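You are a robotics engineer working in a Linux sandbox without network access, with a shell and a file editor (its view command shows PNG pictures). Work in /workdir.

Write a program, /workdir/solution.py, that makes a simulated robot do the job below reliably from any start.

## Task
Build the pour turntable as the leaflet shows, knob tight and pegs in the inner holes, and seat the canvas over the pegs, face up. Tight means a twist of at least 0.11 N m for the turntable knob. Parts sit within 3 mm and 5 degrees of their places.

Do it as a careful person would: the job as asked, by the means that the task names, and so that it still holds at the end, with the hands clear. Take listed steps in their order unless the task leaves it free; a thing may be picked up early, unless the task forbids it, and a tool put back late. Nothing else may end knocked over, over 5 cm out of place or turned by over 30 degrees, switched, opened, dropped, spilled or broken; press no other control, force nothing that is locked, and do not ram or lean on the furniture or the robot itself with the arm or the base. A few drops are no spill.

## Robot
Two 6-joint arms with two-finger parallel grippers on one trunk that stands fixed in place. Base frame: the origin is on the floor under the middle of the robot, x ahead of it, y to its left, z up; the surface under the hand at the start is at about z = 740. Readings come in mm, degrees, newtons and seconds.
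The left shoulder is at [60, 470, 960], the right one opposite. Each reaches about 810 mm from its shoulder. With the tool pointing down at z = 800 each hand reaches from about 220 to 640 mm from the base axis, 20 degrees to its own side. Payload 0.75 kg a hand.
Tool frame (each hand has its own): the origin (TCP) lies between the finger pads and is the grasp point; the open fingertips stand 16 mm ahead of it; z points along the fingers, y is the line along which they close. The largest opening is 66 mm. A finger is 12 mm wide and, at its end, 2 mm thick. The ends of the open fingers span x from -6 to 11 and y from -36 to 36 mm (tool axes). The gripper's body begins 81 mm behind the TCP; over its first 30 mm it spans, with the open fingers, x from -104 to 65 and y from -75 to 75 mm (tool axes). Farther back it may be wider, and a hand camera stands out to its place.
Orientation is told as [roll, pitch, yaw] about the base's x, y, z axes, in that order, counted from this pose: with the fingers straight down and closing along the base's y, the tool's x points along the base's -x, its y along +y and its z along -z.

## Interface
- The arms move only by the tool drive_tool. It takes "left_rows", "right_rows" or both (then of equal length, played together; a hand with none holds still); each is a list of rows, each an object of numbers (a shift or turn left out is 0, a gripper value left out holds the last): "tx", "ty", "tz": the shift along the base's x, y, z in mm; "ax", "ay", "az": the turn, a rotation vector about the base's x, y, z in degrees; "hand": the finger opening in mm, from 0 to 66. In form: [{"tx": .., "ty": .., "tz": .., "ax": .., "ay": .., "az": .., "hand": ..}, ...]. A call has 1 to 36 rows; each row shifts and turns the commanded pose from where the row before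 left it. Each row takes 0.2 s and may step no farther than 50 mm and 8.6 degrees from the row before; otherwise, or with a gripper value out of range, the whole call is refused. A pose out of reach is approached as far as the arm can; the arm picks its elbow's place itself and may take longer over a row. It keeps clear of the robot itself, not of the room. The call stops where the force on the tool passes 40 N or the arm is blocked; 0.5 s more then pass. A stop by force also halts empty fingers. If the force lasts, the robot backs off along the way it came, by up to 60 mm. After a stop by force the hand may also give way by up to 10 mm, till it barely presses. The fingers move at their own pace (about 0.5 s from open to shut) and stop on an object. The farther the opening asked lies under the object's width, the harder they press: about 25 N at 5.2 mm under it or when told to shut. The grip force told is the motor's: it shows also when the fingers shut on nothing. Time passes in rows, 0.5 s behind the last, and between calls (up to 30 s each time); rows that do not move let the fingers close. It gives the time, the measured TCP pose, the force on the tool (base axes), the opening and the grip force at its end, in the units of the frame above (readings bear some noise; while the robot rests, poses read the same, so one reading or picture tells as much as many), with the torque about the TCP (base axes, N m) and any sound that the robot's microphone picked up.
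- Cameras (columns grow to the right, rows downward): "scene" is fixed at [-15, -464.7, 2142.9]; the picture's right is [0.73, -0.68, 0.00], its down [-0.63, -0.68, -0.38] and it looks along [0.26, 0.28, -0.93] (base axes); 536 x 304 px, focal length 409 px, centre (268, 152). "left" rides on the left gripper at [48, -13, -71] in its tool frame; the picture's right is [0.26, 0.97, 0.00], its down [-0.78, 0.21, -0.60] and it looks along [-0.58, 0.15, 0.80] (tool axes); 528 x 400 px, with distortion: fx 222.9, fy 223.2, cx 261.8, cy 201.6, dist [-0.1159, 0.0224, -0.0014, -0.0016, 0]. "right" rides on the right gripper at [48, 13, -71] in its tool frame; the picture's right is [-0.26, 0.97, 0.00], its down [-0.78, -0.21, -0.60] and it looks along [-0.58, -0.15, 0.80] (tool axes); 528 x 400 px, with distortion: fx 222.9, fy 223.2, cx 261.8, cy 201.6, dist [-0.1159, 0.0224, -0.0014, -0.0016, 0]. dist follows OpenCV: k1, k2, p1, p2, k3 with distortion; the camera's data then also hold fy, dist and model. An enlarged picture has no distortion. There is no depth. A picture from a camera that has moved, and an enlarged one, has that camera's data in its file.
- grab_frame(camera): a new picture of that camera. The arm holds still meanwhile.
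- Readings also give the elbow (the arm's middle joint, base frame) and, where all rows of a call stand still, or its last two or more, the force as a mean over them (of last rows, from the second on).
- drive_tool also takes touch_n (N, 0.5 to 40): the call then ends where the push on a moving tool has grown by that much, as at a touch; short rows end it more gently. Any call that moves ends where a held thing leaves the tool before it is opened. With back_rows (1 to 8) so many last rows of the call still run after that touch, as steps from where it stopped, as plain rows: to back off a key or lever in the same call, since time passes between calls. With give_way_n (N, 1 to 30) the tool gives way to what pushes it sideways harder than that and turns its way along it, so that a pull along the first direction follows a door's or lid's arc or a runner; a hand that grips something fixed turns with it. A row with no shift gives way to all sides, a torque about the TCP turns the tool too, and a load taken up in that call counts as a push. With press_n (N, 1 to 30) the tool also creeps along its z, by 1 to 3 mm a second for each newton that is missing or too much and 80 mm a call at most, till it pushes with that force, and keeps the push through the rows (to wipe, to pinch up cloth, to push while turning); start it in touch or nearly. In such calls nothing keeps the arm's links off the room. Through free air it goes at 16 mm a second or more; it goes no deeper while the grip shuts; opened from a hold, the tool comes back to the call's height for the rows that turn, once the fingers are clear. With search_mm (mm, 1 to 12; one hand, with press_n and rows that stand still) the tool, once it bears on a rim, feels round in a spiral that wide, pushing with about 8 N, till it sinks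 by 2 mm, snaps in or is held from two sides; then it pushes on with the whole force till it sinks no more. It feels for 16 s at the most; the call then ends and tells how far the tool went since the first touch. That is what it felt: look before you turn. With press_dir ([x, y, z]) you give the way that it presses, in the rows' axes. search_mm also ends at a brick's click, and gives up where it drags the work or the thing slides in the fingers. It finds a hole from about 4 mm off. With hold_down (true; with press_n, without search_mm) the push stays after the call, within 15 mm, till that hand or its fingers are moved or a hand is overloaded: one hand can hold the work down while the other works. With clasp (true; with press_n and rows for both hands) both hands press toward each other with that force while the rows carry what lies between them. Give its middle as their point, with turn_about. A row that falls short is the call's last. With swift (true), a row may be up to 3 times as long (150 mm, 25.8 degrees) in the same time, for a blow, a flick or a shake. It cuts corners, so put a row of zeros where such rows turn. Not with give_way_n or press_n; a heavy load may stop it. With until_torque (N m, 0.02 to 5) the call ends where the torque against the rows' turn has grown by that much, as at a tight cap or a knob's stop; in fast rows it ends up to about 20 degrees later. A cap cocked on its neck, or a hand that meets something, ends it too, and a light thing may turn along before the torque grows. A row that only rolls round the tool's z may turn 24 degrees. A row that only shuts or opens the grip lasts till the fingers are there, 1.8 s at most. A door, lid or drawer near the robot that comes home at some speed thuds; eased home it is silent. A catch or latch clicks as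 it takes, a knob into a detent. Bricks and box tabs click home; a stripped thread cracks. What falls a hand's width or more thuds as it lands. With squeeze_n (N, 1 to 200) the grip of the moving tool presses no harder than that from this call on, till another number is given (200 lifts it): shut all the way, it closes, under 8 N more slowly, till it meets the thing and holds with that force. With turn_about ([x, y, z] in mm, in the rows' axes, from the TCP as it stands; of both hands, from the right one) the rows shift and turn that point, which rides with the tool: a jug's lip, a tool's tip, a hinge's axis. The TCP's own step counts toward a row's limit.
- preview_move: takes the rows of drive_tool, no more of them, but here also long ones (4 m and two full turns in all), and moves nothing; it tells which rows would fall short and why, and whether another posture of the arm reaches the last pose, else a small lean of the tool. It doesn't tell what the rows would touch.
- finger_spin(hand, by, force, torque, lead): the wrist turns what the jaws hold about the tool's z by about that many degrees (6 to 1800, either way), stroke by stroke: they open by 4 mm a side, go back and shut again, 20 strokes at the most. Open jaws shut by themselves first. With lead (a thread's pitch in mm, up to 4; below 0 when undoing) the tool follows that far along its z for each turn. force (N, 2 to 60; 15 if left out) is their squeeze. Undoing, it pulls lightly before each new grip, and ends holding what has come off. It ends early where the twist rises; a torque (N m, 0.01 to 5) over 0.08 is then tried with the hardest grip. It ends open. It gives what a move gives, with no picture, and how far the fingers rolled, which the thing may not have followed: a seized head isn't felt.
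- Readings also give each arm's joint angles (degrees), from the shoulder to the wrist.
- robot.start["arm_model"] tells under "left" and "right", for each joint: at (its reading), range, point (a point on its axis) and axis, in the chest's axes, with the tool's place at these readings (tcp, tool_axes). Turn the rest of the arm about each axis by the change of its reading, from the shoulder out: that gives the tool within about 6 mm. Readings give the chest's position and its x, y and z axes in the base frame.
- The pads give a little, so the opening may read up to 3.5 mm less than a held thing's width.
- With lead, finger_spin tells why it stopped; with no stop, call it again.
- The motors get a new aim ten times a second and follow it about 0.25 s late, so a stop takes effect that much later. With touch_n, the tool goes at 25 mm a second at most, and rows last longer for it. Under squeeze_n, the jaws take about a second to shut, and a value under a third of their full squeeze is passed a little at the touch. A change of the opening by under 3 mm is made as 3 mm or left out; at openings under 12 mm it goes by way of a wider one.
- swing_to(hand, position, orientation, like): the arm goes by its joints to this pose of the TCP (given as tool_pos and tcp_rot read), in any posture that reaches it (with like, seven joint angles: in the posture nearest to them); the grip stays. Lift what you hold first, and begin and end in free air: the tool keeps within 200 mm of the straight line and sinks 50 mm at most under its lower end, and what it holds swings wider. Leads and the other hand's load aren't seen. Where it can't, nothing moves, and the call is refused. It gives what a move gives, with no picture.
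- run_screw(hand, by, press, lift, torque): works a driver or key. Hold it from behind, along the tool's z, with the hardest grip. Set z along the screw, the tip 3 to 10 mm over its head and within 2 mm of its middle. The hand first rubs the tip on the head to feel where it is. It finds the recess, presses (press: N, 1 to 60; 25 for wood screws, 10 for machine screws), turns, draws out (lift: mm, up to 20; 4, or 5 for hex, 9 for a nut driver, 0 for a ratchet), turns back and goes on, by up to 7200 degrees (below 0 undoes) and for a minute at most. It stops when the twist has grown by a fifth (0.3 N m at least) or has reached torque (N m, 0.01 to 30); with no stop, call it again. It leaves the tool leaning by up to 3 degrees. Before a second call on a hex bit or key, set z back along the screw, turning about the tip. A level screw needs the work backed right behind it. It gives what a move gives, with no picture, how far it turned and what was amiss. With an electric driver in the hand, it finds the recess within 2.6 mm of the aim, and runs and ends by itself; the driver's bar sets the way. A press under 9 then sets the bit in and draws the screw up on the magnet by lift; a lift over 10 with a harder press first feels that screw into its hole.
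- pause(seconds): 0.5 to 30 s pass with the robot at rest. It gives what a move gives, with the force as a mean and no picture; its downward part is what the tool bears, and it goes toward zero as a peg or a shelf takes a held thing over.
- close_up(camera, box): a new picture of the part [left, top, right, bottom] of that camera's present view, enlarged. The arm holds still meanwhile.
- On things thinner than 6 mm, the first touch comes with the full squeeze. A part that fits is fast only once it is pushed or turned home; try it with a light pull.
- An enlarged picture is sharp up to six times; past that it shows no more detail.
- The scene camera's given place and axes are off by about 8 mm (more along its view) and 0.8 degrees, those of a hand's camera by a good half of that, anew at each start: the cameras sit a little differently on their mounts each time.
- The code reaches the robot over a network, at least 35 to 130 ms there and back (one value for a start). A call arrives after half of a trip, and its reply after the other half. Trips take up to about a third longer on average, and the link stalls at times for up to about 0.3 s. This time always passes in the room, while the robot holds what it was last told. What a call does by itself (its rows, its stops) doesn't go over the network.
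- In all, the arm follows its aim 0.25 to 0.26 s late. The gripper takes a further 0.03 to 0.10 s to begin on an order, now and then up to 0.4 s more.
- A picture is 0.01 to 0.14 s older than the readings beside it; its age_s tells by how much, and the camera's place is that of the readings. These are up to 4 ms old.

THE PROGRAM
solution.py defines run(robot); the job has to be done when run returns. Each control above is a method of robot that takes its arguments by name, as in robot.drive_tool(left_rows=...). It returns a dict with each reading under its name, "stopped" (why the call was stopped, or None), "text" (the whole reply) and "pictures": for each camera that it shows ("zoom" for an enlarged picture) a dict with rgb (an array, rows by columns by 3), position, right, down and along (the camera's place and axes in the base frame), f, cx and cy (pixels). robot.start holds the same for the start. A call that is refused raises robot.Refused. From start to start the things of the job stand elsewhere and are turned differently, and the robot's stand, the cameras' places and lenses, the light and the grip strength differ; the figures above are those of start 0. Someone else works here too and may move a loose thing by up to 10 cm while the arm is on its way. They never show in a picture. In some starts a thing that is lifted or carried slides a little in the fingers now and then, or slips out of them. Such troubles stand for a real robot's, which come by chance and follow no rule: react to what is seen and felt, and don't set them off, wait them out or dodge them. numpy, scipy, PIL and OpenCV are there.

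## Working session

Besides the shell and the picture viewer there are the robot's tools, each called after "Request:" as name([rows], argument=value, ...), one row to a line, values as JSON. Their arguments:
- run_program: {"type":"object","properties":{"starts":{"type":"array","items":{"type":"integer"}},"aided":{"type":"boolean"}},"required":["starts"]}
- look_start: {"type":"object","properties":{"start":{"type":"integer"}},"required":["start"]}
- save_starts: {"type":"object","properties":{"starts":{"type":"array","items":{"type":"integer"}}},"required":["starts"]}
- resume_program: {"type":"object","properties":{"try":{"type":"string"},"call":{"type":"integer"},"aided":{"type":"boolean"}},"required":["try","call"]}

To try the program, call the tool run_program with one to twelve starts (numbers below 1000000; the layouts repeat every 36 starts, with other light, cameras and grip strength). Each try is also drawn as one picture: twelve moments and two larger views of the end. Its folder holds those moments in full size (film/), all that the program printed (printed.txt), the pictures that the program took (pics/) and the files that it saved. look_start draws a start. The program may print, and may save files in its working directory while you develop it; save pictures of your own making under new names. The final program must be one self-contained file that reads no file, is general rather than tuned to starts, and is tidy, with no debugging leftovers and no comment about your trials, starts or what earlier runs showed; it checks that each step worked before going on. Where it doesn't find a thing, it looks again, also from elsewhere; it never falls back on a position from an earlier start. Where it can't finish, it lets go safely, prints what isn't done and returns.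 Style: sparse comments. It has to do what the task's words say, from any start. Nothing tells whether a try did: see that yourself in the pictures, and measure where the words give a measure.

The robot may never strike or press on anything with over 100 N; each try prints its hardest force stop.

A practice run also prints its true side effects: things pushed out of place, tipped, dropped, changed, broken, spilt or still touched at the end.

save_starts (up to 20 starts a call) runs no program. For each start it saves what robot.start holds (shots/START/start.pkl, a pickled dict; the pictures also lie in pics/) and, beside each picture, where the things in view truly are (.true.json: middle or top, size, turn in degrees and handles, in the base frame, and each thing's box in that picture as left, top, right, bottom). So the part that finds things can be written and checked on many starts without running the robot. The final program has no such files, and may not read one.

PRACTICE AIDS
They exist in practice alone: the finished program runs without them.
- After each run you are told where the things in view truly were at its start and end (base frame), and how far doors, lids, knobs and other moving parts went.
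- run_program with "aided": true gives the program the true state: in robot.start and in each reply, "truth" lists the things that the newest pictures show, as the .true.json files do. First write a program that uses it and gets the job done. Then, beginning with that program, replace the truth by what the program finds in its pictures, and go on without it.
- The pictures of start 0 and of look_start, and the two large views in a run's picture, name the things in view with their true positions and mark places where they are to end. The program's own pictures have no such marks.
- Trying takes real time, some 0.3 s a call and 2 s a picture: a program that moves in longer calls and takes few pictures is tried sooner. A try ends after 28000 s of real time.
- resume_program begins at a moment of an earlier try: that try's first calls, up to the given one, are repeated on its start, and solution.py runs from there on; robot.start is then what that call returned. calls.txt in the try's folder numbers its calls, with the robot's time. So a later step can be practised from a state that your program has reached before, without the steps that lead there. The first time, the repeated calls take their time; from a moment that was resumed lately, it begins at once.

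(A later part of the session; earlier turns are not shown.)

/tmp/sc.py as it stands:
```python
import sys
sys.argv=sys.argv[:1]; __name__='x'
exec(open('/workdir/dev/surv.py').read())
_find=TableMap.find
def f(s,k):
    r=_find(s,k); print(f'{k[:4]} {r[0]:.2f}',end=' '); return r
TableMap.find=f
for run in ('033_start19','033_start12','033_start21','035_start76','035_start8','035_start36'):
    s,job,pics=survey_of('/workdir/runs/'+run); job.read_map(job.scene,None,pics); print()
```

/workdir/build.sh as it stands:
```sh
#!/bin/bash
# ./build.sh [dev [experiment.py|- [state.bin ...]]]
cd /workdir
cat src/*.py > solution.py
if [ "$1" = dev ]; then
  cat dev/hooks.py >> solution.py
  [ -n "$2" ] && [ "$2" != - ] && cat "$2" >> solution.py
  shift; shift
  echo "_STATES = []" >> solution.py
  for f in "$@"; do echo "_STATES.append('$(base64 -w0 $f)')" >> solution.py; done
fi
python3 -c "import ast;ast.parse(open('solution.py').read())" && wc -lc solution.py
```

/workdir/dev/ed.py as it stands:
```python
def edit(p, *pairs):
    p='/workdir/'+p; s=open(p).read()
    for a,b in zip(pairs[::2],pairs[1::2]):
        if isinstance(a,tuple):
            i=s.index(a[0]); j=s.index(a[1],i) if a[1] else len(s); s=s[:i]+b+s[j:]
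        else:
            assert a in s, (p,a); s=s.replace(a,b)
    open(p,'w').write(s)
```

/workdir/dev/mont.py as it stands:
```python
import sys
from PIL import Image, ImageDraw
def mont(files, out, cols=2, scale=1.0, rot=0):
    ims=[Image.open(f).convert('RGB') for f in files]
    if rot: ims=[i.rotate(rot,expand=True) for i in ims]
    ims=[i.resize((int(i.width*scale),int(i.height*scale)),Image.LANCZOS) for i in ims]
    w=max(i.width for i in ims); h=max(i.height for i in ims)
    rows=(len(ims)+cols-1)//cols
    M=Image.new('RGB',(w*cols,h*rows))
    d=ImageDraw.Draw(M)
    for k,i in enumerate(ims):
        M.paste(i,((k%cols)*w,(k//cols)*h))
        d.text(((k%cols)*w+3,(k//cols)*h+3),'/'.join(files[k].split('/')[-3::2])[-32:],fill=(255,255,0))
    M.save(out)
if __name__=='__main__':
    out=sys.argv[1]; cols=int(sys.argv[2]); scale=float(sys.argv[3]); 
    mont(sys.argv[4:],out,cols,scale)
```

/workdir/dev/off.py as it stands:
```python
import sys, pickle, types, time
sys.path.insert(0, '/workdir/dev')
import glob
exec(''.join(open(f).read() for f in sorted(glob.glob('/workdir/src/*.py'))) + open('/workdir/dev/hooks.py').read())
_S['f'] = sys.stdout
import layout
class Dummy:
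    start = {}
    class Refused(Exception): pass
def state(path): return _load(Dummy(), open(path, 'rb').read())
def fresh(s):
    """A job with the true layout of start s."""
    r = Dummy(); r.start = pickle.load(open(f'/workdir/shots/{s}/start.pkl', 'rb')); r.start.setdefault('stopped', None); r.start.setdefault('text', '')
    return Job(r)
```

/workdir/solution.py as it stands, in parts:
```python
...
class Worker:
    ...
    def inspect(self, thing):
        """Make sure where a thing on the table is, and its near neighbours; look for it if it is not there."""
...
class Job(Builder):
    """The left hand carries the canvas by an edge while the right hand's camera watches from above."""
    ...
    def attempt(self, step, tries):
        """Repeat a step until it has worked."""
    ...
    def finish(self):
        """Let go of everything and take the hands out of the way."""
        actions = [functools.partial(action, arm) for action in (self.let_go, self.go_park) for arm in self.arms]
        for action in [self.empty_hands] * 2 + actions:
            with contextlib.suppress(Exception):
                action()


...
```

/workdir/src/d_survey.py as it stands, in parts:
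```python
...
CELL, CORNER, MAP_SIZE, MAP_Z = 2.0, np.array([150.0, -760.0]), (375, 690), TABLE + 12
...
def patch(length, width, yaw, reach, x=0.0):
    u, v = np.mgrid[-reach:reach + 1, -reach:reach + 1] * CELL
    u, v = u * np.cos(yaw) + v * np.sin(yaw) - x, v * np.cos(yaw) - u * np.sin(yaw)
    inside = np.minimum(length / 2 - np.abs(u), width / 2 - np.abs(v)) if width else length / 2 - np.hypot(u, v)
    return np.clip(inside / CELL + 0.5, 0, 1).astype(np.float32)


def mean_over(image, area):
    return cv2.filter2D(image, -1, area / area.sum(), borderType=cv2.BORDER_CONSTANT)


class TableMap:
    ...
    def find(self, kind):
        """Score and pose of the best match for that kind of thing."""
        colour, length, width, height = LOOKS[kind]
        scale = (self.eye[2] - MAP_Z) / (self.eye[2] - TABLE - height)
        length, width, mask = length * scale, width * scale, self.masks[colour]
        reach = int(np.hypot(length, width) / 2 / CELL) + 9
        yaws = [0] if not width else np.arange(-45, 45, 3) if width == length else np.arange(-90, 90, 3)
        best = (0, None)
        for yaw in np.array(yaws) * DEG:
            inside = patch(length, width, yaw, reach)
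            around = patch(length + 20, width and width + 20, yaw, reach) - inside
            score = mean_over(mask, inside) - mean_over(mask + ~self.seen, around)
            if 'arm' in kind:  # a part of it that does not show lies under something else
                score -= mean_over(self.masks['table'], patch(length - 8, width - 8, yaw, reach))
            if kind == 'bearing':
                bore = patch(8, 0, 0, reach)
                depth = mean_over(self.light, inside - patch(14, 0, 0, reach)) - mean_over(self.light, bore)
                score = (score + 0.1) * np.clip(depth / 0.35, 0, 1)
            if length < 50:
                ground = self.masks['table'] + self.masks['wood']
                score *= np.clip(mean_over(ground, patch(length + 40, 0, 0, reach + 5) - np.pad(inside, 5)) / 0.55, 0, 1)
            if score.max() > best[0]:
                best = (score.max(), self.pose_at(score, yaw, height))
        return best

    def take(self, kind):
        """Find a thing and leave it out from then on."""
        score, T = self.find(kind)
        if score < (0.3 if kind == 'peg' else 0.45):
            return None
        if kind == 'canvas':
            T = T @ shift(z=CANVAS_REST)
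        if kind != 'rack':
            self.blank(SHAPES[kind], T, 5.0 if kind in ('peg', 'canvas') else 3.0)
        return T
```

View /tmp/m.png

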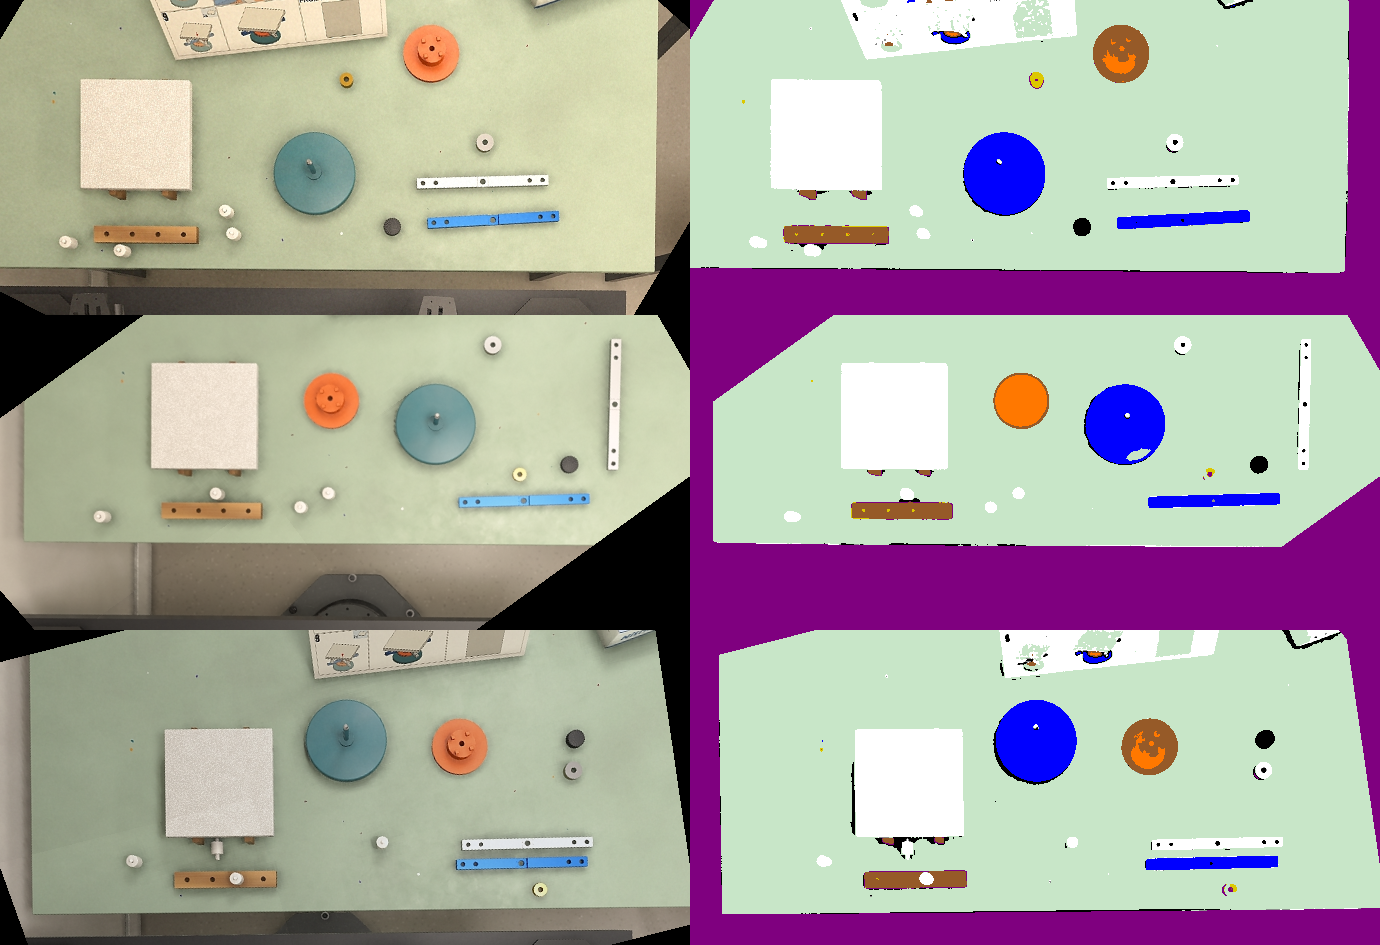

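```bash
cd /workdir && cat > /tmp/e.py <<'E'
exec(open('/workdir/dev/ed.py').read())
edit('src/d_survey.py',
"""        reach = int(np.hypot(length, width) / 2 / CELL) + 9
""", """        reach, rim = int(np.hypot(length, width) / 2 / CELL) + 9, 44 if kind == 'canvas' else 20
""",
"""            around = patch(length + 20, width and width + 20, yaw, reach) - inside
            score = mean_over(mask, inside) - mean_over(mask + ~self.seen, around)
""", """            around = patch(length + rim, width and width + rim, yaw, reach) - inside
            score = mean_over(mask, inside) + mean_over(self.seen - mask, around) - 1
""",
"(0.3 if kind == 'peg' else 0.45)", "(0.27 if kind in ('peg', 'collar') else 0.45)")
E
python /tmp/e.py && python /tmp/sc.py && python dev/surv.py | grep -v "unknown \[\]$"
```

```text
canv 0.81 base 0.82 hub 0.75 blue 0.83 silv 0.77 rack 0.86 coll 0.81 knob 0.91 bear 0.94 peg 0.86 peg 0.86 peg 0.77 peg 0.75 
canv 0.95 base 0.93 hub 0.86 blue 0.82 silv 0.80 rack 0.90 coll 0.31 knob 0.93 bear 0.96 peg 0.93 peg 0.90 peg 0.87 peg 0.80 
canv 0.91 base 0.89 hub 0.83 blue 0.80 silv 0.79 rack 0.82 coll 0.29 knob 0.85 bear 0.91 peg 0.89 peg 0.88 peg 0.85 peg 0.80 
canv 0.88 base 0.82 hub 0.75 blue 0.37 silv 0.87 rack 0.09 coll 0.78 knob 0.84 bear 0.94 peg 0.91 peg 0.83 peg 0.80 peg 0.70 
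canv 0.83 base 0.81 hub 0.77 blue 0.81 silv 0.80 rack 0.66 coll 0.83 knob 0.89 bear 0.94 peg 0.89 peg 0.85 peg 0.83 peg 0.83 
canv 0.97 base 0.97 hub 0.94 blue 0.79 silv 0.82 rack 0.72 coll 0.91 knob 0.89 bear 0.96 peg 0.89 peg 0.88 peg 0.85 peg 0.84 
035_start8 12 leaf [654.  -4.] unknown [] silver arm:[-12. -12.] peg:[ 8. 17.] peg:[ 6. 13.]
035_start76 11 leaf [601. 161.] unknown ['blue arm', 'rack'] blue arm:MISSING
035_start51 12 leaf None unknown ['leaflet']
035_start36 13 leaf [ 596. -197.] unknown [] peg:[21. -4.] peg:[17. -1.] peg:[17. -1.] knob:[-11.  10.]
033_start19 12 leaf [687.  62.] unknown [] peg:[ 3. 18.] peg:[-44.  -9.]
```

```bash
cd /workdir && cat > dev/x8.py <<'E'
def experiment(robot):
    job = Job(robot)
    job.attempt(job.prepare, 1)
    job.inspect(job.part['collar'])
    job.finish()
E
./build.sh dev dev/x8.py && python -c "import ast;ast.parse(open('solution.py').read())" && python -m pyflakes solution.py 2>/dev/null | head
```

```text
  2413 123190 solution.py
```

Request:
run_program(starts=[76], aided=true)

```text
start 76: the program ran to its end; ended at 101 s after 47 calls; force stops 0; side effects: none; picture: runs/036_start76/film.png
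truly, at the start (base frame, mm): turntable base middle [434.0, 68.0, 790.0], turned -120.0 degrees; thrust bearing middle [635.0, -97.0, 746.0], turned 55.0 degrees; turntable hub middle [435.0, -163.0, 756.0], turned 85.0 degrees; blue turntable arm middle [234.0, -262.0, 746.0], turned -99.0 degrees; silver turntable arm middle [305.0, -250.0, 746.0], turned -90.0 degrees; brass collar middle [494.0, -263.0, 746.0], turned -91.0 degrees; canvas peg middle [275.0, 506.0, 762.0], turned -16.0 degrees; canvas peg middle [273.0, 312.0, 762.0], turned -138.0 degrees; canvas peg middle [264.0, 265.0, 762.0], turned -118.0 degrees; canvas peg middle [294.0, 83.0, 762.0], turned -139.0 degrees; class canvas middle [415.0, 360.0, 793.0], turned -90.0 degrees; turntable knob middle [256.0, -23.0, 747.0], turned -94.0 degrees; turntable leaflet middle [691.0, 164.0, 873.0], turned -89.0 degrees
truly, at the end (base frame, mm): turntable base middle [434.0, 68.0, 790.0], turned -120.0 degrees; thrust bearing middle [635.0, -97.0, 746.0], turned 55.0 degrees; turntable hub middle [435.0, -163.0, 756.0], turned 85.0 degrees; blue turntable arm middle [234.0, -262.0, 746.0], turned -99.0 degrees; silver turntable arm middle [305.0, -250.0, 746.0], turned -90.0 degrees; brass collar middle [494.0, -263.0, 746.0], turned -91.0 degrees; canvas peg middle [275.0, 506.0, 762.0], turned -16.0 degrees; canvas peg middle [273.0, 312.0, 762.0], turned -138.0 degrees; canvas peg middle [264.0, 265.0, 762.0], turned -118.0 degrees; canvas peg middle [294.0, 83.0, 762.0], turned -139.0 degrees; class canvas middle [415.0, 360.0, 793.0], turned -90.0 degrees; turntable knob middle [256.0, -23.0, 747.0], turned -94.0 degrees
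```

```bash
cd /workdir && cut -c1-260 runs/036_start76/log.txt | grep -v "see\|learn"; ./build.sh dev - ; python dev/mont.py /tmp/m.png 2 1 runs/036_start76/film/*0[23]*.png | head -1; ls runs/036_start76/film
```

```text
   0 attempt prepare t=0 real=0
   3  swing left
   4  swing right
   8  read_map base[443, 58] bear[647, -112] hub[442, -177] blue[237, -273] silv[311, -264] coll[501, -277] knob[261, -32] canv[426, 353] rack[244, 354] leaf[601, 155] peg[304, 74] peg[274, 260] peg[288, 504] peg[284, 308]
   8  calibrate right
  22  calibrate right dq [-0.1 -0.1 -0.4 -1.  -1.8 -1.7] sag [0.0, 0.03, -0.06, 0.13, 0.06, 0.0]
  22  calibrate left
  38  calibrate left dq [ 0.3 -0.4  0.2  0.9  1.5 -3.1] sag [0.0, 0.03, 0.03, -0.27, 0.06, -0.0]
  43  read_map base[433, 75] bear[637, -92] hub[434, -159] blue[233, -257] silv[305, -246] coll[493, -259] knob[253, -18] canv[410, 365] rack[232, 368] leaf[589, 172] peg[294, 88] peg[264, 272] peg[274, 516] peg[274, 322]
  43 inspect collar
  47 END t=101 real=72 in calls 55
  2408 123061 solution.py
00_0s.png
01_5s.png
02_23s.png
03_28s.png
04_34s.png
05_48s.png
06_54s.png
07_68s.png
08_76s.png
09_84s.png
10_101s.png
11_101s.png
```

Request:
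run_program(starts=[8,76,93,39,41,43,46,48,49,54,55,59], aided=true)

```text
start 8: the program ran to its end; ended at 445 s after 269 calls; force stops 0; side effects: none; picture: runs/037_start8/film.png
truly, at the start (base frame, mm): turntable base middle [507.0, -11.0, 790.0], turned -78.0 degrees; thrust bearing middle [412.0, -165.0, 746.0], turned -25.0 degrees; turntable hub middle [323.0, -325.0, 756.0], turned -87.0 degrees; blue turntable arm middle [220.0, -387.0, 746.0], turned -96.0 degrees; silver turntable arm middle [479.0, -507.0, 746.0], turned 159.0 degrees; brass collar middle [329.0, -69.0, 746.0], turned -90.0 degrees; canvas peg middle [256.0, 412.0, 762.0], turned -47.0 degrees; canvas peg middle [235.0, 285.0, 767.0], turned -90.0 degrees; canvas peg middle [235.0, 235.0, 767.0], turned -90.0 degrees; canvas peg middle [362.0, 118.0, 762.0], turned -161.0 degrees; class canvas middle [415.0, 260.0, 793.0], turned -90.0 degrees; turntable knob middle [271.0, -176.0, 747.0], turned -130.0 degrees
truly, at the end (base frame, mm): turntable base middle [446.0, -56.0, 790.0], turned -59.0 degrees; thrust bearing middle [446.0, -55.0, 775.0], turned -41.0 degrees; turntable hub middle [446.0, -55.0, 797.0], turned -121.0 degrees; blue turntable arm middle [220.0, -387.0, 746.0], turned -96.0 degrees; silver turntable arm middle [479.0, -507.0, 746.0], turned 159.0 degrees; brass collar middle [329.0, -69.0, 746.0], turned -90.0 degrees; canvas peg middle [256.0, 412.0, 762.0], turned -47.0 degrees; canvas peg middle [235.0, 285.0, 767.0], turned -90.0 degrees; canvas peg middle [235.0, 235.0, 767.0], turned -90.0 degrees; canvas peg middle [362.0, 118.0, 762.0], turned -161.0 degrees; class canvas middle [415.0, 260.0, 793.0], turned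 -90.0 degrees; turntable knob middle [271.0, -176.0, 747.0], turned -130.0 degrees
Trying again: the blue arm cannot be reached.
Trying again: the blue arm cannot be reached.
Trying again: the blue arm cannot be reached.
Trying again: the blue arm cannot be reached.
Trying again: the blue arm cannot be reached.
Stopped: the blue arm cannot be reached. Not done: fitting the blue arm, fitting the silver arm, fitting the collar, tightening the knob, setting the pegs, seating the canvas.

start 76: the program ran to its end; ended at 1217 s after 952 calls; force stops 0; side effects: none; picture: runs/037_start76/film.png
truly, at the start (base frame, mm): turntable base middle [434.0, 68.0, 790.0], turned -120.0 degrees; thrust bearing middle [635.0, -97.0, 746.0], turned 55.0 degrees; turntable hub middle [435.0, -163.0, 756.0], turned 85.0 degrees; blue turntable arm middle [234.0, -262.0, 746.0], turned -99.0 degrees; silver turntable arm middle [305.0, -250.0, 746.0], turned -90.0 degrees; brass collar middle [494.0, -263.0, 746.0], turned -91.0 degrees; canvas peg middle [275.0, 506.0, 762.0], turned -16.0 degrees; canvas peg middle [273.0, 312.0, 762.0], turned -138.0 degrees; canvas peg middle [264.0, 265.0, 762.0], turned -118.0 degrees; canvas peg middle [294.0, 83.0, 762.0], turned -139.0 degrees; class canvas middle [415.0, 360.0, 793.0], turned -90.0 degrees; turntable knob middle [256.0, -23.0, 747.0], turned -94.0 degrees; turntable leaflet middle [691.0, 164.0, 873.0], turned -89.0 degrees
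truly, at the end (base frame, mm): turntable base middle [367.0, -16.0, 790.0], turned -122.0 degrees; turntable hub middle [368.0, -15.0, 797.0], turned 104.0 degrees; blue turntable arm middle [368.0, -16.0, 813.0], turned 106.0 degrees; silver turntable arm middle [368.0, -16.0, 813.0], turned 16.0 degrees; canvas peg middle [279.0, -41.0, 830.0], turned -61.0 degrees; canvas peg middle [394.0, -105.0, 830.0], turned 68.0 degrees; class canvas middle [368.0, -16.0, 852.0], turned -119.0 degrees
The turntable is built and the canvas is seated.

start 93: the program ran to its end; ended at 2231 s after 2018 calls; force stops 0; side effects: none; picture: runs/037_start93/film.png
truly, at the start (base frame, mm): turntable base middle [557.0, -82.0, 790.0], turned 91.0 degrees; thrust bearing middle [494.0, -532.0, 746.0], turned 70.0 degrees; turntable hub middle [545.0, -308.0, 756.0], turned -76.0 degrees; blue turntable arm middle [311.0, -428.0, 746.0], turned -89.0 degrees; silver turntable arm middle [350.0, -439.0, 746.0], turned -89.0 degrees; brass collar middle [258.0, -463.0, 746.0], turned -159.0 degrees; canvas peg middle [322.0, 336.0, 762.0], turned -178.0 degrees; canvas peg middle [346.0, 176.0, 751.0], turned 91.0 degrees; canvas peg middle [285.0, 135.0, 767.0], turned -90.0 degrees; canvas peg middle [352.0, -149.0, 762.0], turned 73.0 degrees; class canvas middle [465.0, 160.0, 793.0], turned -90.0 degrees; turntable knob middle [557.0, -538.0, 747.0], turned -116.0 degrees; turntable leaflet middle [800.0, -220.0, 873.0], turned -84.0 degrees
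truly, at the end (base frame, mm): turntable base middle [570.0, -128.0, 790.0], turned 46.0 degrees; turntable hub middle [570.0, -128.0, 797.0], turned -102.0 degrees; blue turntable arm middle [570.0, -127.0, 813.0], turned 168.0 degrees; silver turntable arm middle [570.0, -127.0, 813.0], turned -102.0 degrees; brass collar middle [570.0, -128.0, 825.0], turned 98.0 degrees; canvas peg middle [322.0, 336.0, 762.0], turned -178.0 degrees; canvas peg middle [346.0, 176.0, 751.0], turned 91.0 degrees; canvas peg middle [285.0, 135.0, 767.0], turned -90.0 degrees; canvas peg middle [352.0, -149.0, 762.0], turned 73.0 degrees; class canvas middle [465.0, 160.0, 793.0], turned -90.0 degrees; turntable knob middle [554.0, -528.0, 747.0], turned -63.0 degrees
Trying again: the right hand cannot reach that far.
Trying again: the silver arm slipped out of the fingers.
Trying again: there is no way to bring the knob to its place.
Trying again: there is no way to bring the knob to its place.
Trying again: there is no way to bring the knob to its place.
Trying again: there is no way to bring the knob to its place.
Trying again: there is no way to bring the knob to its place.
Stopped: there is no way to bring the knob to its place. Not done: tightening the knob, setting the pegs, seating the canvas.

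start 39: the program ran to its end; ended at 1143 s after 878 calls; force stops 0; side effects: none; picture: runs/037_start39/film.png
truly, at the start (base frame, mm): turntable base middle [601.0, -158.0, 790.0], turned -85.0 degrees; thrust bearing middle [634.0, -488.0, 746.0], turned 110.0 degrees; turntable hub middle [517.0, -334.0, 756.0], turned -85.0 degrees; blue turntable arm middle [292.0, -453.0, 746.0], turned -96.0 degrees; silver turntable arm middle [413.0, -213.0, 746.0], turned 82.0 degrees; brass collar middle [658.0, -408.0, 746.0], turned 0.0 degrees; canvas peg middle [323.0, 324.0, 762.0], turned -157.0 degrees; canvas peg middle [335.0, 185.0, 767.0], turned -90.0 degrees; canvas peg middle [364.0, 121.0, 762.0], turned -14.0 degrees; canvas peg middle [314.0, -287.0, 762.0], turned -150.0 degrees; class canvas middle [515.0, 160.0, 793.0], turned -90.0 degrees; turntable knob middle [553.0, -528.0, 747.0], turned 112.0 degrees
truly, at the end (base frame, mm): turntable base middle [420.0, -124.0, 790.0], turned -106.0 degrees; turntable hub middle [420.0, -124.0, 797.0], turned -53.0 degrees; blue turntable arm middle [420.0, -124.0, 813.0], turned -143.0 degrees; silver turntable arm middle [420.0, -124.0, 813.0], turned -53.0 degrees; canvas peg middle [364.0, -50.0, 830.0], turned -88.0 degrees; canvas peg middle [475.0, -198.0, 830.0], turned -25.0 degrees; canvas peg middle [494.0, -67.0, 830.0], turned -37.0 degrees; canvas peg middle [346.0, -180.0, 830.0], turned -158.0 degrees; class canvas middle [421.0, -125.0, 852.0], turned -98.0 degrees
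Trying again: the silver arm is no longer where it was.
Trying again: the silver arm is no longer where it was.
The turntable is built and the canvas is seated.

start 41: the program ran to its end; ended at 2270 s after 2015 calls; force stops 0; side effects: none; picture: runs/037_start41/film.png
truly, at the start (base frame, mm): turntable base middle [450.0, -9.0, 790.0], turned 76.0 degrees; thrust bearing middle [371.0, -388.0, 746.0], turned -156.0 degrees; turntable hub middle [649.0, -225.0, 756.0], turned 166.0 degrees; blue turntable arm middle [468.0, -496.0, 746.0], turned -174.0 degrees; silver turntable arm middle [447.0, -228.0, 746.0], turned 32.0 degrees; brass collar middle [296.0, -171.0, 746.0], turned -177.0 degrees; canvas peg middle [304.0, 430.0, 762.0], turned -62.0 degrees; canvas peg middle [379.0, 286.0, 762.0], turned 64.0 degrees; canvas peg middle [335.0, 285.0, 767.0], turned -90.0 degrees; canvas peg middle [384.0, 175.0, 762.0], turned -114.0 degrees; class canvas middle [515.0, 310.0, 793.0], turned -90.0 degrees; turntable knob middle [671.0, -387.0, 747.0], turned 138.0 degrees
truly, at the end (base frame, mm): turntable base middle [493.0, -62.0, 790.0], turned 73.0 degrees; turntable hub middle [493.0, -62.0, 797.0], turned -165.0 degrees; blue turntable arm middle [494.0, -62.0, 813.0], turned -165.0 degrees; silver turntable arm middle [493.0, -63.0, 813.0], turned 105.0 degrees; brass collar middle [494.0, -62.0, 825.0], turned 81.0 degrees; canvas peg middle [304.0, 430.0, 762.0], turned -62.0 degrees; canvas peg middle [379.0, 286.0, 762.0], turned 64.0 degrees; canvas peg middle [335.0, 285.0, 767.0], turned -90.0 degrees; canvas peg middle [384.0, 175.0, 762.0], turned -114.0 degrees; class canvas middle [515.0, 310.0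, 793.0], turned -90.0 degrees; turntable knob middle [559.0, -394.0, 747.0], turned 136.0 degrees
Trying again: the right hand cannot reach that far.
Trying again: there is no way to bring the knob to its place.
Trying again: there is no way to bring the knob to its place.
Trying again: there is no way to bring the knob to its place.
Trying again: there is no way to bring the knob to its place.
Trying again: there is no way to bring the knob to its place.
Stopped: there is no way to bring the knob to its place. Not done: tightening the knob, setting the pegs, seating the canvas.

start 43: the program ran to its end; ended at 1062 s after 838 calls; force stops 0; side effects: none; picture: runs/037_start43/film.png
truly, at the start (base frame, mm): turntable base middle [480.0, 78.0, 790.0], turned 1.0 degrees; thrust bearing middle [279.0, -372.0, 746.0], turned 65.0 degrees; turntable hub middle [547.0, -134.0, 756.0], turned 47.0 degrees; blue turntable arm middle [296.0, -134.0, 746.0], turned 92.0 degrees; silver turntable arm middle [355.0, -300.0, 746.0], turned -90.0 degrees; brass collar middle [426.0, -326.0, 746.0], turned -51.0 degrees; canvas peg middle [252.0, 391.0, 762.0], turned -63.0 degrees; canvas peg middle [285.0, 335.0, 767.0], turned -90.0 degrees; canvas peg middle [285.0, 285.0, 767.0], turned -90.0 degrees; canvas peg middle [277.0, 73.0, 762.0], turned -54.0 degrees; class canvas middle [465.0, 310.0, 793.0], turned -90.0 degrees; turntable knob middle [353.0, -51.0, 747.0], turned -6.0 degrees
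truly, at the end (base frame, mm): turntable base middle [399.0, -35.0, 790.0], turned -16.0 degrees; turntable hub middle [398.0, -35.0, 797.0], turned 43.0 degrees; blue turntable arm middle [398.0, -35.0, 813.0], turned 43.0 degrees; silver turntable arm middle [399.0, -35.0, 813.0], turned 133.0 degrees; canvas peg middle [336.0, 32.0, 830.0], turned -90.0 degrees; canvas peg middle [466.0, 28.0, 830.0], turned -146.0 degrees; canvas peg middle [331.0, -97.0, 830.0], turned -51.0 degrees; canvas peg middle [462.0, -102.0, 830.0], turned -83.0 degrees; class canvas middle [399.0, -35.0, 852.0], turned -92.0 degrees; turntable knob middle [399.0, -35.0, 839.0], turned 127.0 degrees
The turntable is built and the canvas is seated.

start 46: the program ran to its end; ended at 1386 s after 1001 calls; force stops 0; side effects: none; picture: runs/037_start46/film.png
truly, at the start (base frame, mm): turntable base middle [515.0, 8.0, 790.0], turned 2.0 degrees; thrust bearing middle [438.0, -472.0, 746.0], turned -159.0 degrees; turntable hub middle [515.0, -292.0, 756.0], turned 109.0 degrees; blue turntable arm middle [296.0, -273.0, 746.0], turned 83.0 degrees; silver turntable arm middle [362.0, -412.0, 746.0], turned -93.0 degrees; brass collar middle [580.0, -540.0, 746.0], turned 19.0 degrees; canvas peg middle [317.0, 392.0, 762.0], turned -20.0 degrees; canvas peg middle [317.0, 264.0, 762.0], turned 93.0 degrees; canvas peg middle [314.0, 163.0, 762.0], turned -30.0 degrees; canvas peg middle [343.0, -64.0, 762.0], turned -142.0 degrees; class canvas middle [465.0, 210.0, 793.0], turned -90.0 degrees; turntable knob middle [525.0, -416.0, 747.0], turned 97.0 degrees; turntable leaflet middle [723.0, -84.0, 873.0], turned -86.0 degrees
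truly, at the end (base frame, mm): turntable base middle [456.0, -88.0, 790.0], turned -31.0 degrees; turntable hub middle [457.0, -88.0, 797.0], turned 59.0 degrees; blue turntable arm middle [457.0, -88.0, 813.0], turned -32.0 degrees; silver turntable arm middle [457.0, -88.0, 813.0], turned 59.0 degrees; canvas peg middle [504.0, -9.0, 830.0], turned 157.0 degrees; canvas peg middle [535.0, -136.0, 830.0], turned -34.0 degrees; canvas peg middle [378.0, -39.0, 830.0], turned -64.0 degrees; canvas peg middle [409.0, -167.0, 830.0], turned -147.0 degrees; class canvas middle [456.0, -88.0, 852.0], turned -77.0 degrees
Trying again: the hub slipped out of the fingers.
Trying again: the blue arm slipped out of the fingers.
The turntable is built and the canvas is seated.

start 48: the program ran to its end; ended at 1098 s after 854 calls; force stops 0; side effects: none; picture: runs/037_start48/film.png
truly, at the start (base frame, mm): turntable base middle [560.0, -238.0, 790.0], turned -96.0 degrees; thrust bearing middle [719.0, -352.0, 746.0], turned 72.0 degrees; turntable hub middle [608.0, -29.0, 756.0], turned 97.0 degrees; blue turntable arm middle [409.0, -416.0, 746.0], turned -88.0 degrees; silver turntable arm middle [601.0, -595.0, 746.0], turned -1.0 degrees; brass collar middle [461.0, -407.0, 746.0], turned 15.0 degrees; canvas peg middle [371.0, 425.0, 762.0], turned 70.0 degrees; canvas peg middle [418.0, 195.0, 762.0], turned 147.0 degrees; canvas peg middle [392.0, 28.0, 762.0], turned 3.0 degrees; canvas peg middle [420.0, -27.0, 762.0], turned -93.0 degrees; class canvas middle [565.0, 210.0, 793.0], turned -90.0 degrees; turntable knob middle [481.0, -507.0, 747.0], turned 73.0 degrees
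truly, at the end (base frame, mm): turntable base middle [415.0, -140.0, 790.0], turned -124.0 degrees; thrust bearing middle [415.0, -141.0, 775.0], turned 178.0 degrees; turntable hub middle [415.0, -140.0, 797.0], turned -140.0 degrees; blue turntable arm middle [415.0, -140.0, 813.0], turned -139.0 degrees; silver turntable arm middle [415.0, -140.0, 813.0], turned 130.0 degrees; brass collar middle [415.0, -140.0, 825.0], turned 50.0 degrees; canvas peg middle [356.0, -69.0, 830.0], turned -36.0 degrees; canvas peg middle [346.0, -200.0, 831.0], turned 103.0 degrees; canvas peg middle [485.0, -78.0, 830.0], turned 1.0 degrees; canvas peg middle [475.0, -210.0, 830.0], turned 37.0 degrees; class canvas middle [416.0, -140.0, 852.0], turned -94.0 degrees
The turntable is built and the canvas is seated.

start 49: the program ran to its end; ended at 1238 s after 993 calls; force stops 0; side effects: none; picture: runs/037_start49/film.png
truly, at the start (base frame, mm): turntable base middle [547.0, 26.0, 790.0], turned -47.0 degrees; thrust bearing middle [550.0, -495.0, 746.0], turned -124.0 degrees; turntable hub middle [559.0, -180.0, 756.0], turned -146.0 degrees; blue turntable arm middle [254.0, -248.0, 746.0], turned -84.0 degrees; silver turntable arm middle [354.0, -356.0, 746.0], turned -85.0 degrees; brass collar middle [266.0, -32.0, 746.0], turned 112.0 degrees; canvas peg middle [338.0, 469.0, 762.0], turned -7.0 degrees; canvas peg middle [412.0, 393.0, 762.0], turned -153.0 degrees; canvas peg middle [328.0, 237.0, 762.0], turned -166.0 degrees; canvas peg middle [336.0, 60.0, 762.0], turned 176.0 degrees; class canvas middle [465.0, 260.0, 793.0], turned -90.0 degrees; turntable knob middle [374.0, -131.0, 747.0], turned 15.0 degrees
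truly, at the end (base frame, mm): turntable base middle [420.0, -65.0, 790.0], turned -65.0 degrees; turntable hub middle [419.0, -65.0, 797.0], turned -63.0 degrees; blue turntable arm middle [420.0, -65.0, 813.0], turned -152.0 degrees; silver turntable arm middle [420.0, -65.0, 813.0], turned -62.0 degrees; canvas peg middle [338.0, -108.0, 830.0], turned 18.0 degrees; canvas peg middle [376.0, 17.0, 830.0], turned -71.0 degrees; canvas peg middle [463.0, -147.0, 830.0], turned -179.0 degrees; class canvas middle [419.0, -64.0, 852.0], turned -107.0 degrees
The turntable is built and the canvas is seated.

start 54: the program ran to its end; ended at 1163 s after 890 calls; force stops 0; side effects: none; picture: runs/037_start54/film.png
truly, at the start (base frame, mm): turntable base middle [590.0, -156.0, 790.0], turned 72.0 degrees; thrust bearing middle [710.0, -467.0, 746.0], turned -107.0 degrees; turntable hub middle [663.0, -590.0, 756.0], turned -50.0 degrees; blue turntable arm middle [619.0, -317.0, 746.0], turned 179.0 degrees; silver turntable arm middle [534.0, -387.0, 746.0], turned 3.0 degrees; brass collar middle [463.0, -544.0, 746.0], turned -133.0 degrees; canvas peg middle [406.0, 355.0, 762.0], turned -167.0 degrees; canvas peg middle [385.0, 185.0, 767.0], turned -90.0 degrees; canvas peg middle [434.0, 97.0, 762.0], turned 93.0 degrees; canvas peg middle [451.0, -12.0, 762.0], turned 86.0 degrees; class canvas middle [565.0, 160.0, 793.0], turned -90.0 degrees; turntable knob middle [528.0, -470.0, 747.0], turned -100.0 degrees
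truly, at the end (base frame, mm): turntable base middle [424.0, -112.0, 790.0], turned 23.0 degrees; turntable hub middle [424.0, -112.0, 797.0], turned -141.0 degrees; blue turntable arm middle [423.0, -112.0, 813.0], turned 129.0 degrees; silver turntable arm middle [424.0, -112.0, 813.0], turned -139.0 degrees; canvas peg middle [481.0, -184.0, 830.0], turned -56.0 degrees; canvas peg middle [493.0, -52.0, 830.0], turned 26.0 degrees; canvas peg middle [354.0, -172.0, 830.0], turned -163.0 degrees; canvas peg middle [366.0, -41.0, 830.0], turned 115.0 degrees; class canvas middle [425.0, -112.0, 852.0], turned -95.0 degrees
The turntable is built and the canvas is seated.

start 55: the program ran to its end; ended at 1029 s after 820 calls; force stops 0; side effects: none; picture: runs/037_start55/film.png
truly, at the start (base frame, mm): turntable base middle [407.0, -21.0, 790.0], turned -155.0 degrees; thrust bearing middle [472.0, -355.0, 746.0], turned -55.0 degrees; turntable hub middle [647.0, -248.0, 756.0], turned 9.0 degrees; blue turntable arm middle [321.0, -373.0, 746.0], turned 94.0 degrees; silver turntable arm middle [395.0, -351.0, 746.0], turned -88.0 degrees; brass collar middle [592.0, -82.0, 746.0], turned -95.0 degrees; canvas peg middle [267.0, 455.0, 762.0], turned -34.0 degrees; canvas peg middle [251.0, 351.0, 762.0], turned 141.0 degrees; canvas peg middle [285.0, 135.0, 762.0], turned -13.0 degrees; canvas peg middle [329.0, 149.0, 762.0], turned -166.0 degrees; class canvas middle [465.0, 310.0, 793.0], turned -90.0 degrees; turntable knob middle [305.0, -174.0, 747.0], turned -168.0 degrees; turntable leaflet middle [751.0, 58.0, 873.0], turned -83.0 degrees
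truly, at the end (base frame, mm): turntable base middle [391.0, -24.0, 790.0], turned -160.0 degrees; turntable hub middle [390.0, -24.0, 797.0], turned 34.0 degrees; blue turntable arm middle [390.0, -24.0, 813.0], turned 123.0 degrees; silver turntable arm middle [391.0, -23.0, 813.0], turned -146.0 degrees; brass collar middle [391.0, -24.0, 825.0], turned -107.0 degrees; class canvas middle [392.0, -25.0, 852.0], turned -102.0 degrees
The turntable is built and the canvas is seated.

start 59: the program ran to its end; ended at 1279 s after 949 calls; force stops 0; side effects: none; picture: runs/037_start59/film.png
truly, at the start (base frame, mm): turntable base middle [590.0, 23.0, 790.0], turned 6.0 degrees; thrust bearing middle [567.0, -398.0, 746.0], turned -138.0 degrees; turntable hub middle [576.0, -195.0, 756.0], turned -22.0 degrees; blue turntable arm middle [342.0, -380.0, 746.0], turned -82.0 degrees; silver turntable arm middle [431.0, -352.0, 746.0], turned -90.0 degrees; brass collar middle [393.0, -140.0, 746.0], turned 150.0 degrees; canvas peg middle [331.0, 440.0, 762.0], turned -91.0 degrees; canvas peg middle [335.0, 285.0, 767.0], turned -90.0 degrees; canvas peg middle [335.0, 235.0, 767.0], turned -90.0 degrees; canvas peg middle [364.0, 89.0, 762.0], turned 125.0 degrees; class canvas middle [515.0, 260.0, 793.0], turned -90.0 degrees; turntable knob middle [705.0, -274.0, 747.0], turned 144.0 degrees
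truly, at the end (base frame, mm): turntable base middle [373.0, -22.0, 790.0], turned 17.0 degrees; turntable hub middle [373.0, -22.0, 797.0], turned -28.0 degrees; silver turntable arm middle [373.0, -22.0, 813.0], turned -119.0 degrees; brass collar middle [373.0, -22.0, 825.0], turned 85.0 degrees; canvas peg middle [292.0, 23.0, 830.0], turned -121.0 degrees; canvas peg middle [417.0, 59.0, 830.0], turned -147.0 degrees; canvas peg middle [328.0, -103.0, 830.0], turned 78.0 degrees; canvas peg middle [454.0, -66.0, 830.0], turned 159.0 degrees; class canvas middle [374.0, -21.0, 852.0], turned -74.0 degrees
Trying again: the hub is no longer where it was.
The turntable is built and the canvas is seated.
```

```bash
cd /workdir && for s in 93 41; do grep -v "  swing" runs/037_start$s/log.txt | awk '$1>=40 && $1<=135' | cut -c1-190 | grep -v "learn\|see " | head -24; echo; done; grep -v "  swing" runs/037_start8/log.txt | awk '$1>=40' | cut -c1-190 | grep -v "learn\|see " | head -40
```

```text
  42  read_map base[564, -78] bear[500, -524] hub[550, -300] blue[319, -421] silv[357, -430] coll[265, -457] knob[559, -527] canv[469, 164] rack[290, 166] leaf[712, -223] peg[360, -142] peg[
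  42 attempt place_base t=84 real=111
  42  base_spot [563.6 -77.5] -> [ 464. -114.] []
  42  plan base right cost 0.8 lean 26 open 28 q [ 37.  55.  56.   9.  47. -34.] -> [ 464. -114.  740.] q [ 40.  37.  93.  14.  29. -39.]
  55  creep -> -0.0 n 9 entry: lat 0.2 1.2 0.6 ang 0.6 F0 6.0 after: maxlat 1.1 maxFxy 11.6 maxF 0.0 end F 5.1 6.6 7.0
  56  take width 9.6
  59  inspect base
  62  base_spot [ 477.1 -117.1] -> [ 477.1 -117.1] []
  62 attempt lay_ready t=122 real=135
  62  plan knob right cost 0.0 lean 0 open 52 q [-4. 45. 79. -6. 57.  8.] -> [ 477. -117.  841.] q [42. 45. 58. -6. 78. 10.]
  62 attempt ('bearing',) t=122 real=136
  62  inspect bearing
  65  plan bearing right cost 0.4 lean 0 open 52 q [-6. 37. 97. -6. 48.  6.] -> [ 477. -117.  769.] q [43. 51. 61. -6. 69. -5.]
  78  creep -> 0.6 n 9 entry: lat 1.9 0.2 0.1 ang 0.2 F0 2.4 after: maxlat 0.1 maxFxy 1.7 maxF 0.0 end F 2.0 2.4 3.4
  79  take width 32.9
  97  read_map base[576, -124] hub[550, -304] blue[317, -427] silv[357, -438] coll[263, -463] knob[562, -537] canv[469, 164] rack[290, 164] leaf[715, -228] peg[360, -146] peg[293, 142] peg[3
 115  creep -> 2.3 n 11 entry: lat 3.0 1.8 0.6 ang 0.2 F0 1.5 after: maxlat 0.6 maxFxy 4.3 maxF 0.0 end F 2.1 1.6 10.1
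 117  inspect bearing
 120  plan bearing right cost 0.9 lean 18 open 52 q [ 28.  31. 111.  22.  30. -74.] -> [ 577. -124.  769.] q [ 35.  55.  56.  -2.  53. -15.]
 133  creep -> 0.3 n 9 entry: lat 0.5 1.2 1.4 ang 0.3 F0 3.7 after: maxlat 1.4 maxFxy 5.8 maxF 0.0 end F 3.8 3.8 4.4
 134  take width 32.9

  46  read_map base[473, -14] bear[396, -396] hub[676, -232] blue[493, -505] silv[470, -236] coll[320, -176] knob[697, -395] canv[538, 305] rack[358, 304] leaf[786, -33] peg[408, 170] peg[40
  46 attempt place_base t=82 real=120
  46  inspect base
  48  base_spot [452.7  -9.1] -> [408. -66.] []
  48  plan base right cost 0.4 lean 18 open 28 q [ 50.  51.  62.   0.  48. -13.] -> [408. -66. 740.] q [ 50.  38.  88.   2.  36. -16.]
  60  creep -> 0.1 n 8 entry: lat 0.9 0.9 0.4 ang 0.4 F0 3.9 after: maxlat 0.4 maxFxy 8.7 maxF 0.0 end F 3.8 4.0 4.0
  61  take width 9.5
  64  inspect base
  67  base_spot [414.1 -54. ] -> [414.1 -54. ] []
  67 attempt lay_ready t=119 real=145
  67  plan knob none
  67  move_aside knob
  67   inspect knob
  69   plan knob right cost 0.7 lean 18 open 52 q [  7.  58.  56.   5.  50. -29.] -> [ 560. -394.  740.] q [  7.  38.  96.  10.  29. -35.]
  81   creep -> -0.3 n 8 entry: lat 1.5 1.5 1.8 ang 0.9 F0 4.8 after: maxlat 1.8 maxFxy 9.7 maxF 0.0 end F 4.2 4.9 4.9
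  82   take width 32.5
  97   creep -> 6.9 n 9 entry: lat 1.1 1.7 2.1 ang 0.6 F0 2.1 after: maxlat 2.1 maxFxy 7.0 maxF 0.0 end F 2.1 1.8 5.9
 113   rub False (1.6,0.8,0.1|5) (1.4,0.8,0.0|5) (1.4,0.9,-0.0|6) (1.9,0.4,-0.0|6) (1.8,0.3,0.0|6) (2.2,0.8,-0.0|6) (3.3,0.9,0.1|10) (2.4,1.5,0.1|6) (1.9,2.0,0.2|5) (1.8,1.7,0.1|8) (0.9,1.2,
 115 attempt ('bearing',) t=188 real=209
 115  inspect bearing
 118  plan bearing right cost 0.4 lean 0 open 52 q [ 17.  22. 127.  -4.  30.   1.] -> [414. -54. 769.] q [ 51.  51.  61.  -4.  67. -11.]
 132  creep -> -0.9 n 10 entry: lat 0.6 0.8 1.6 ang 0.4 F0 2.5 after: maxlat 1.6 maxFxy 0.4 maxF 0.0 end F 2.9 2.8 2.8
 133  take width 32.5

  42  read_map base[505, -14] bear[404, -168] hub[313, -329] blue[206, -391] silv[465, -515] coll[325, -70] knob[262, -176] canv[414, 258] rack[234, 266] leaf[643, -1] peg[363, 120] peg[235,
  42 attempt place_base t=86 real=107
  42  base_spot [505.3 -13.5] -> [432. -58.] []
  42  plan base right cost 0.8 lean 26 open 28 q [ 48.  54.  58. -11.  43.  21.] -> [432. -58. 740.] q [ 51.  39.  88. -19.  29.  32.]
  54  creep -> 0.6 n 8 entry: lat 1.0 1.5 1.3 ang 0.3 F0 6.3 after: maxlat 1.3 maxFxy 9.9 maxF 0.0 end F 6.5 6.6 6.9
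  55  take width 9.4
  56  STOPPED stopped in row 15 (right hand): the held thing left the tool; the commanded pose is now the measured one
  56  TEXT ['stopped in row 15 (right hand): the held thing left the tool; the commanded pose is now the measured one']
  58  inspect base
  62  base_spot [456.5 -42.7] -> [432. -58.] []
  62  plan base right cost 0.1 lean 9 open 28 q [48. 52. 58. -1. 59. -1.] -> [432. -58. 740.] q [48. 46. 70. -1. 54.  0.]
  74  creep -> -0.3 n 8 entry: lat 0.8 0.5 0.1 ang 0.1 F0 2.8 after: maxlat 0.6 maxFxy 10.2 maxF 0.0 end F 3.7 2.8 3.0
  75  take width 9.7
  78  inspect base
  81  base_spot [443.9 -57.7] -> [443.9 -57.7] []
  81 attempt lay_ready t=148 real=150
  81  plan knob right cost 0.4 lean 0 open 52 q [ 56.  26. 119.  -0.  34.  22.] -> [444. -58. 841.] q [47. 50. 50. -0. 80. 60.]
  81 attempt ('bearing',) t=148 real=150
  81  inspect bearing
  83  plan bearing right cost 0.5 lean 9 open 52 q [ 40.  35. 100.   5.  35. -27.] -> [444. -58. 769.] q [48. 48. 67. -1. 54.  1.]
  97  creep -> -0.9 n 10 entry: lat 0.9 2.7 2.1 ang 0.8 F0 2.9 after: maxlat 2.1 maxFxy 4.7 maxF 0.0 end F 3.1 3.0 2.2
  98  take width 32.9
 144  creep -> 3.1 n 39 entry: lat 0.8 1.2 0.6 ang 0.1 F0 1.1 after: maxlat 1.5 maxFxy 5.0 maxF 4.4 end F 1.9 1.9 6.7
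 150 attempt ('hub',) t=213 real=208
 150  inspect hub
 153  plan hub right cost 0.3 lean 0 open 66 q [ 29.  18. 132.  -0.  29.  25.] -> [444. -58. 781.] q [47. 53. 53. -0. 72. 77.]
 167  creep -> -1.1 n 10 entry: lat 0.1 0.2 0.1 ang 0.1 F0 2.9 after: maxlat 0.6 maxFxy 1.4 maxF 0.0 end F 2.7 2.4 3.2
 168  take width 53.4
 210  creep -> 2.3 n 35 entry: lat 1.4 0.9 1.1 ang 0.2 F0 1.2 after: maxlat 1.6 maxFxy 4.1 maxF 4.3 end F 2.0 5.8 10.4
 215 attempt ('blue arm',) t=278 real=267
 215  inspect blue arm
 217  plan blue arm none
 217  plan blue arm none
 217  move_aside blue arm
 217   plan blue arm none
 217   TROUBLE the blue arm cannot be reached
 217  inspect blue arm
 224   read_map base[444, -57] blue[214, -387] silv[471, -509] coll[329, -70] knob[268, -176] canv[414, 258] rack[236, 262] leaf[643, 1] peg[363, 118] peg[237, 237] peg[239, 290] peg[258, 41
 227  plan blue arm none
 227  plan blue arm none
```

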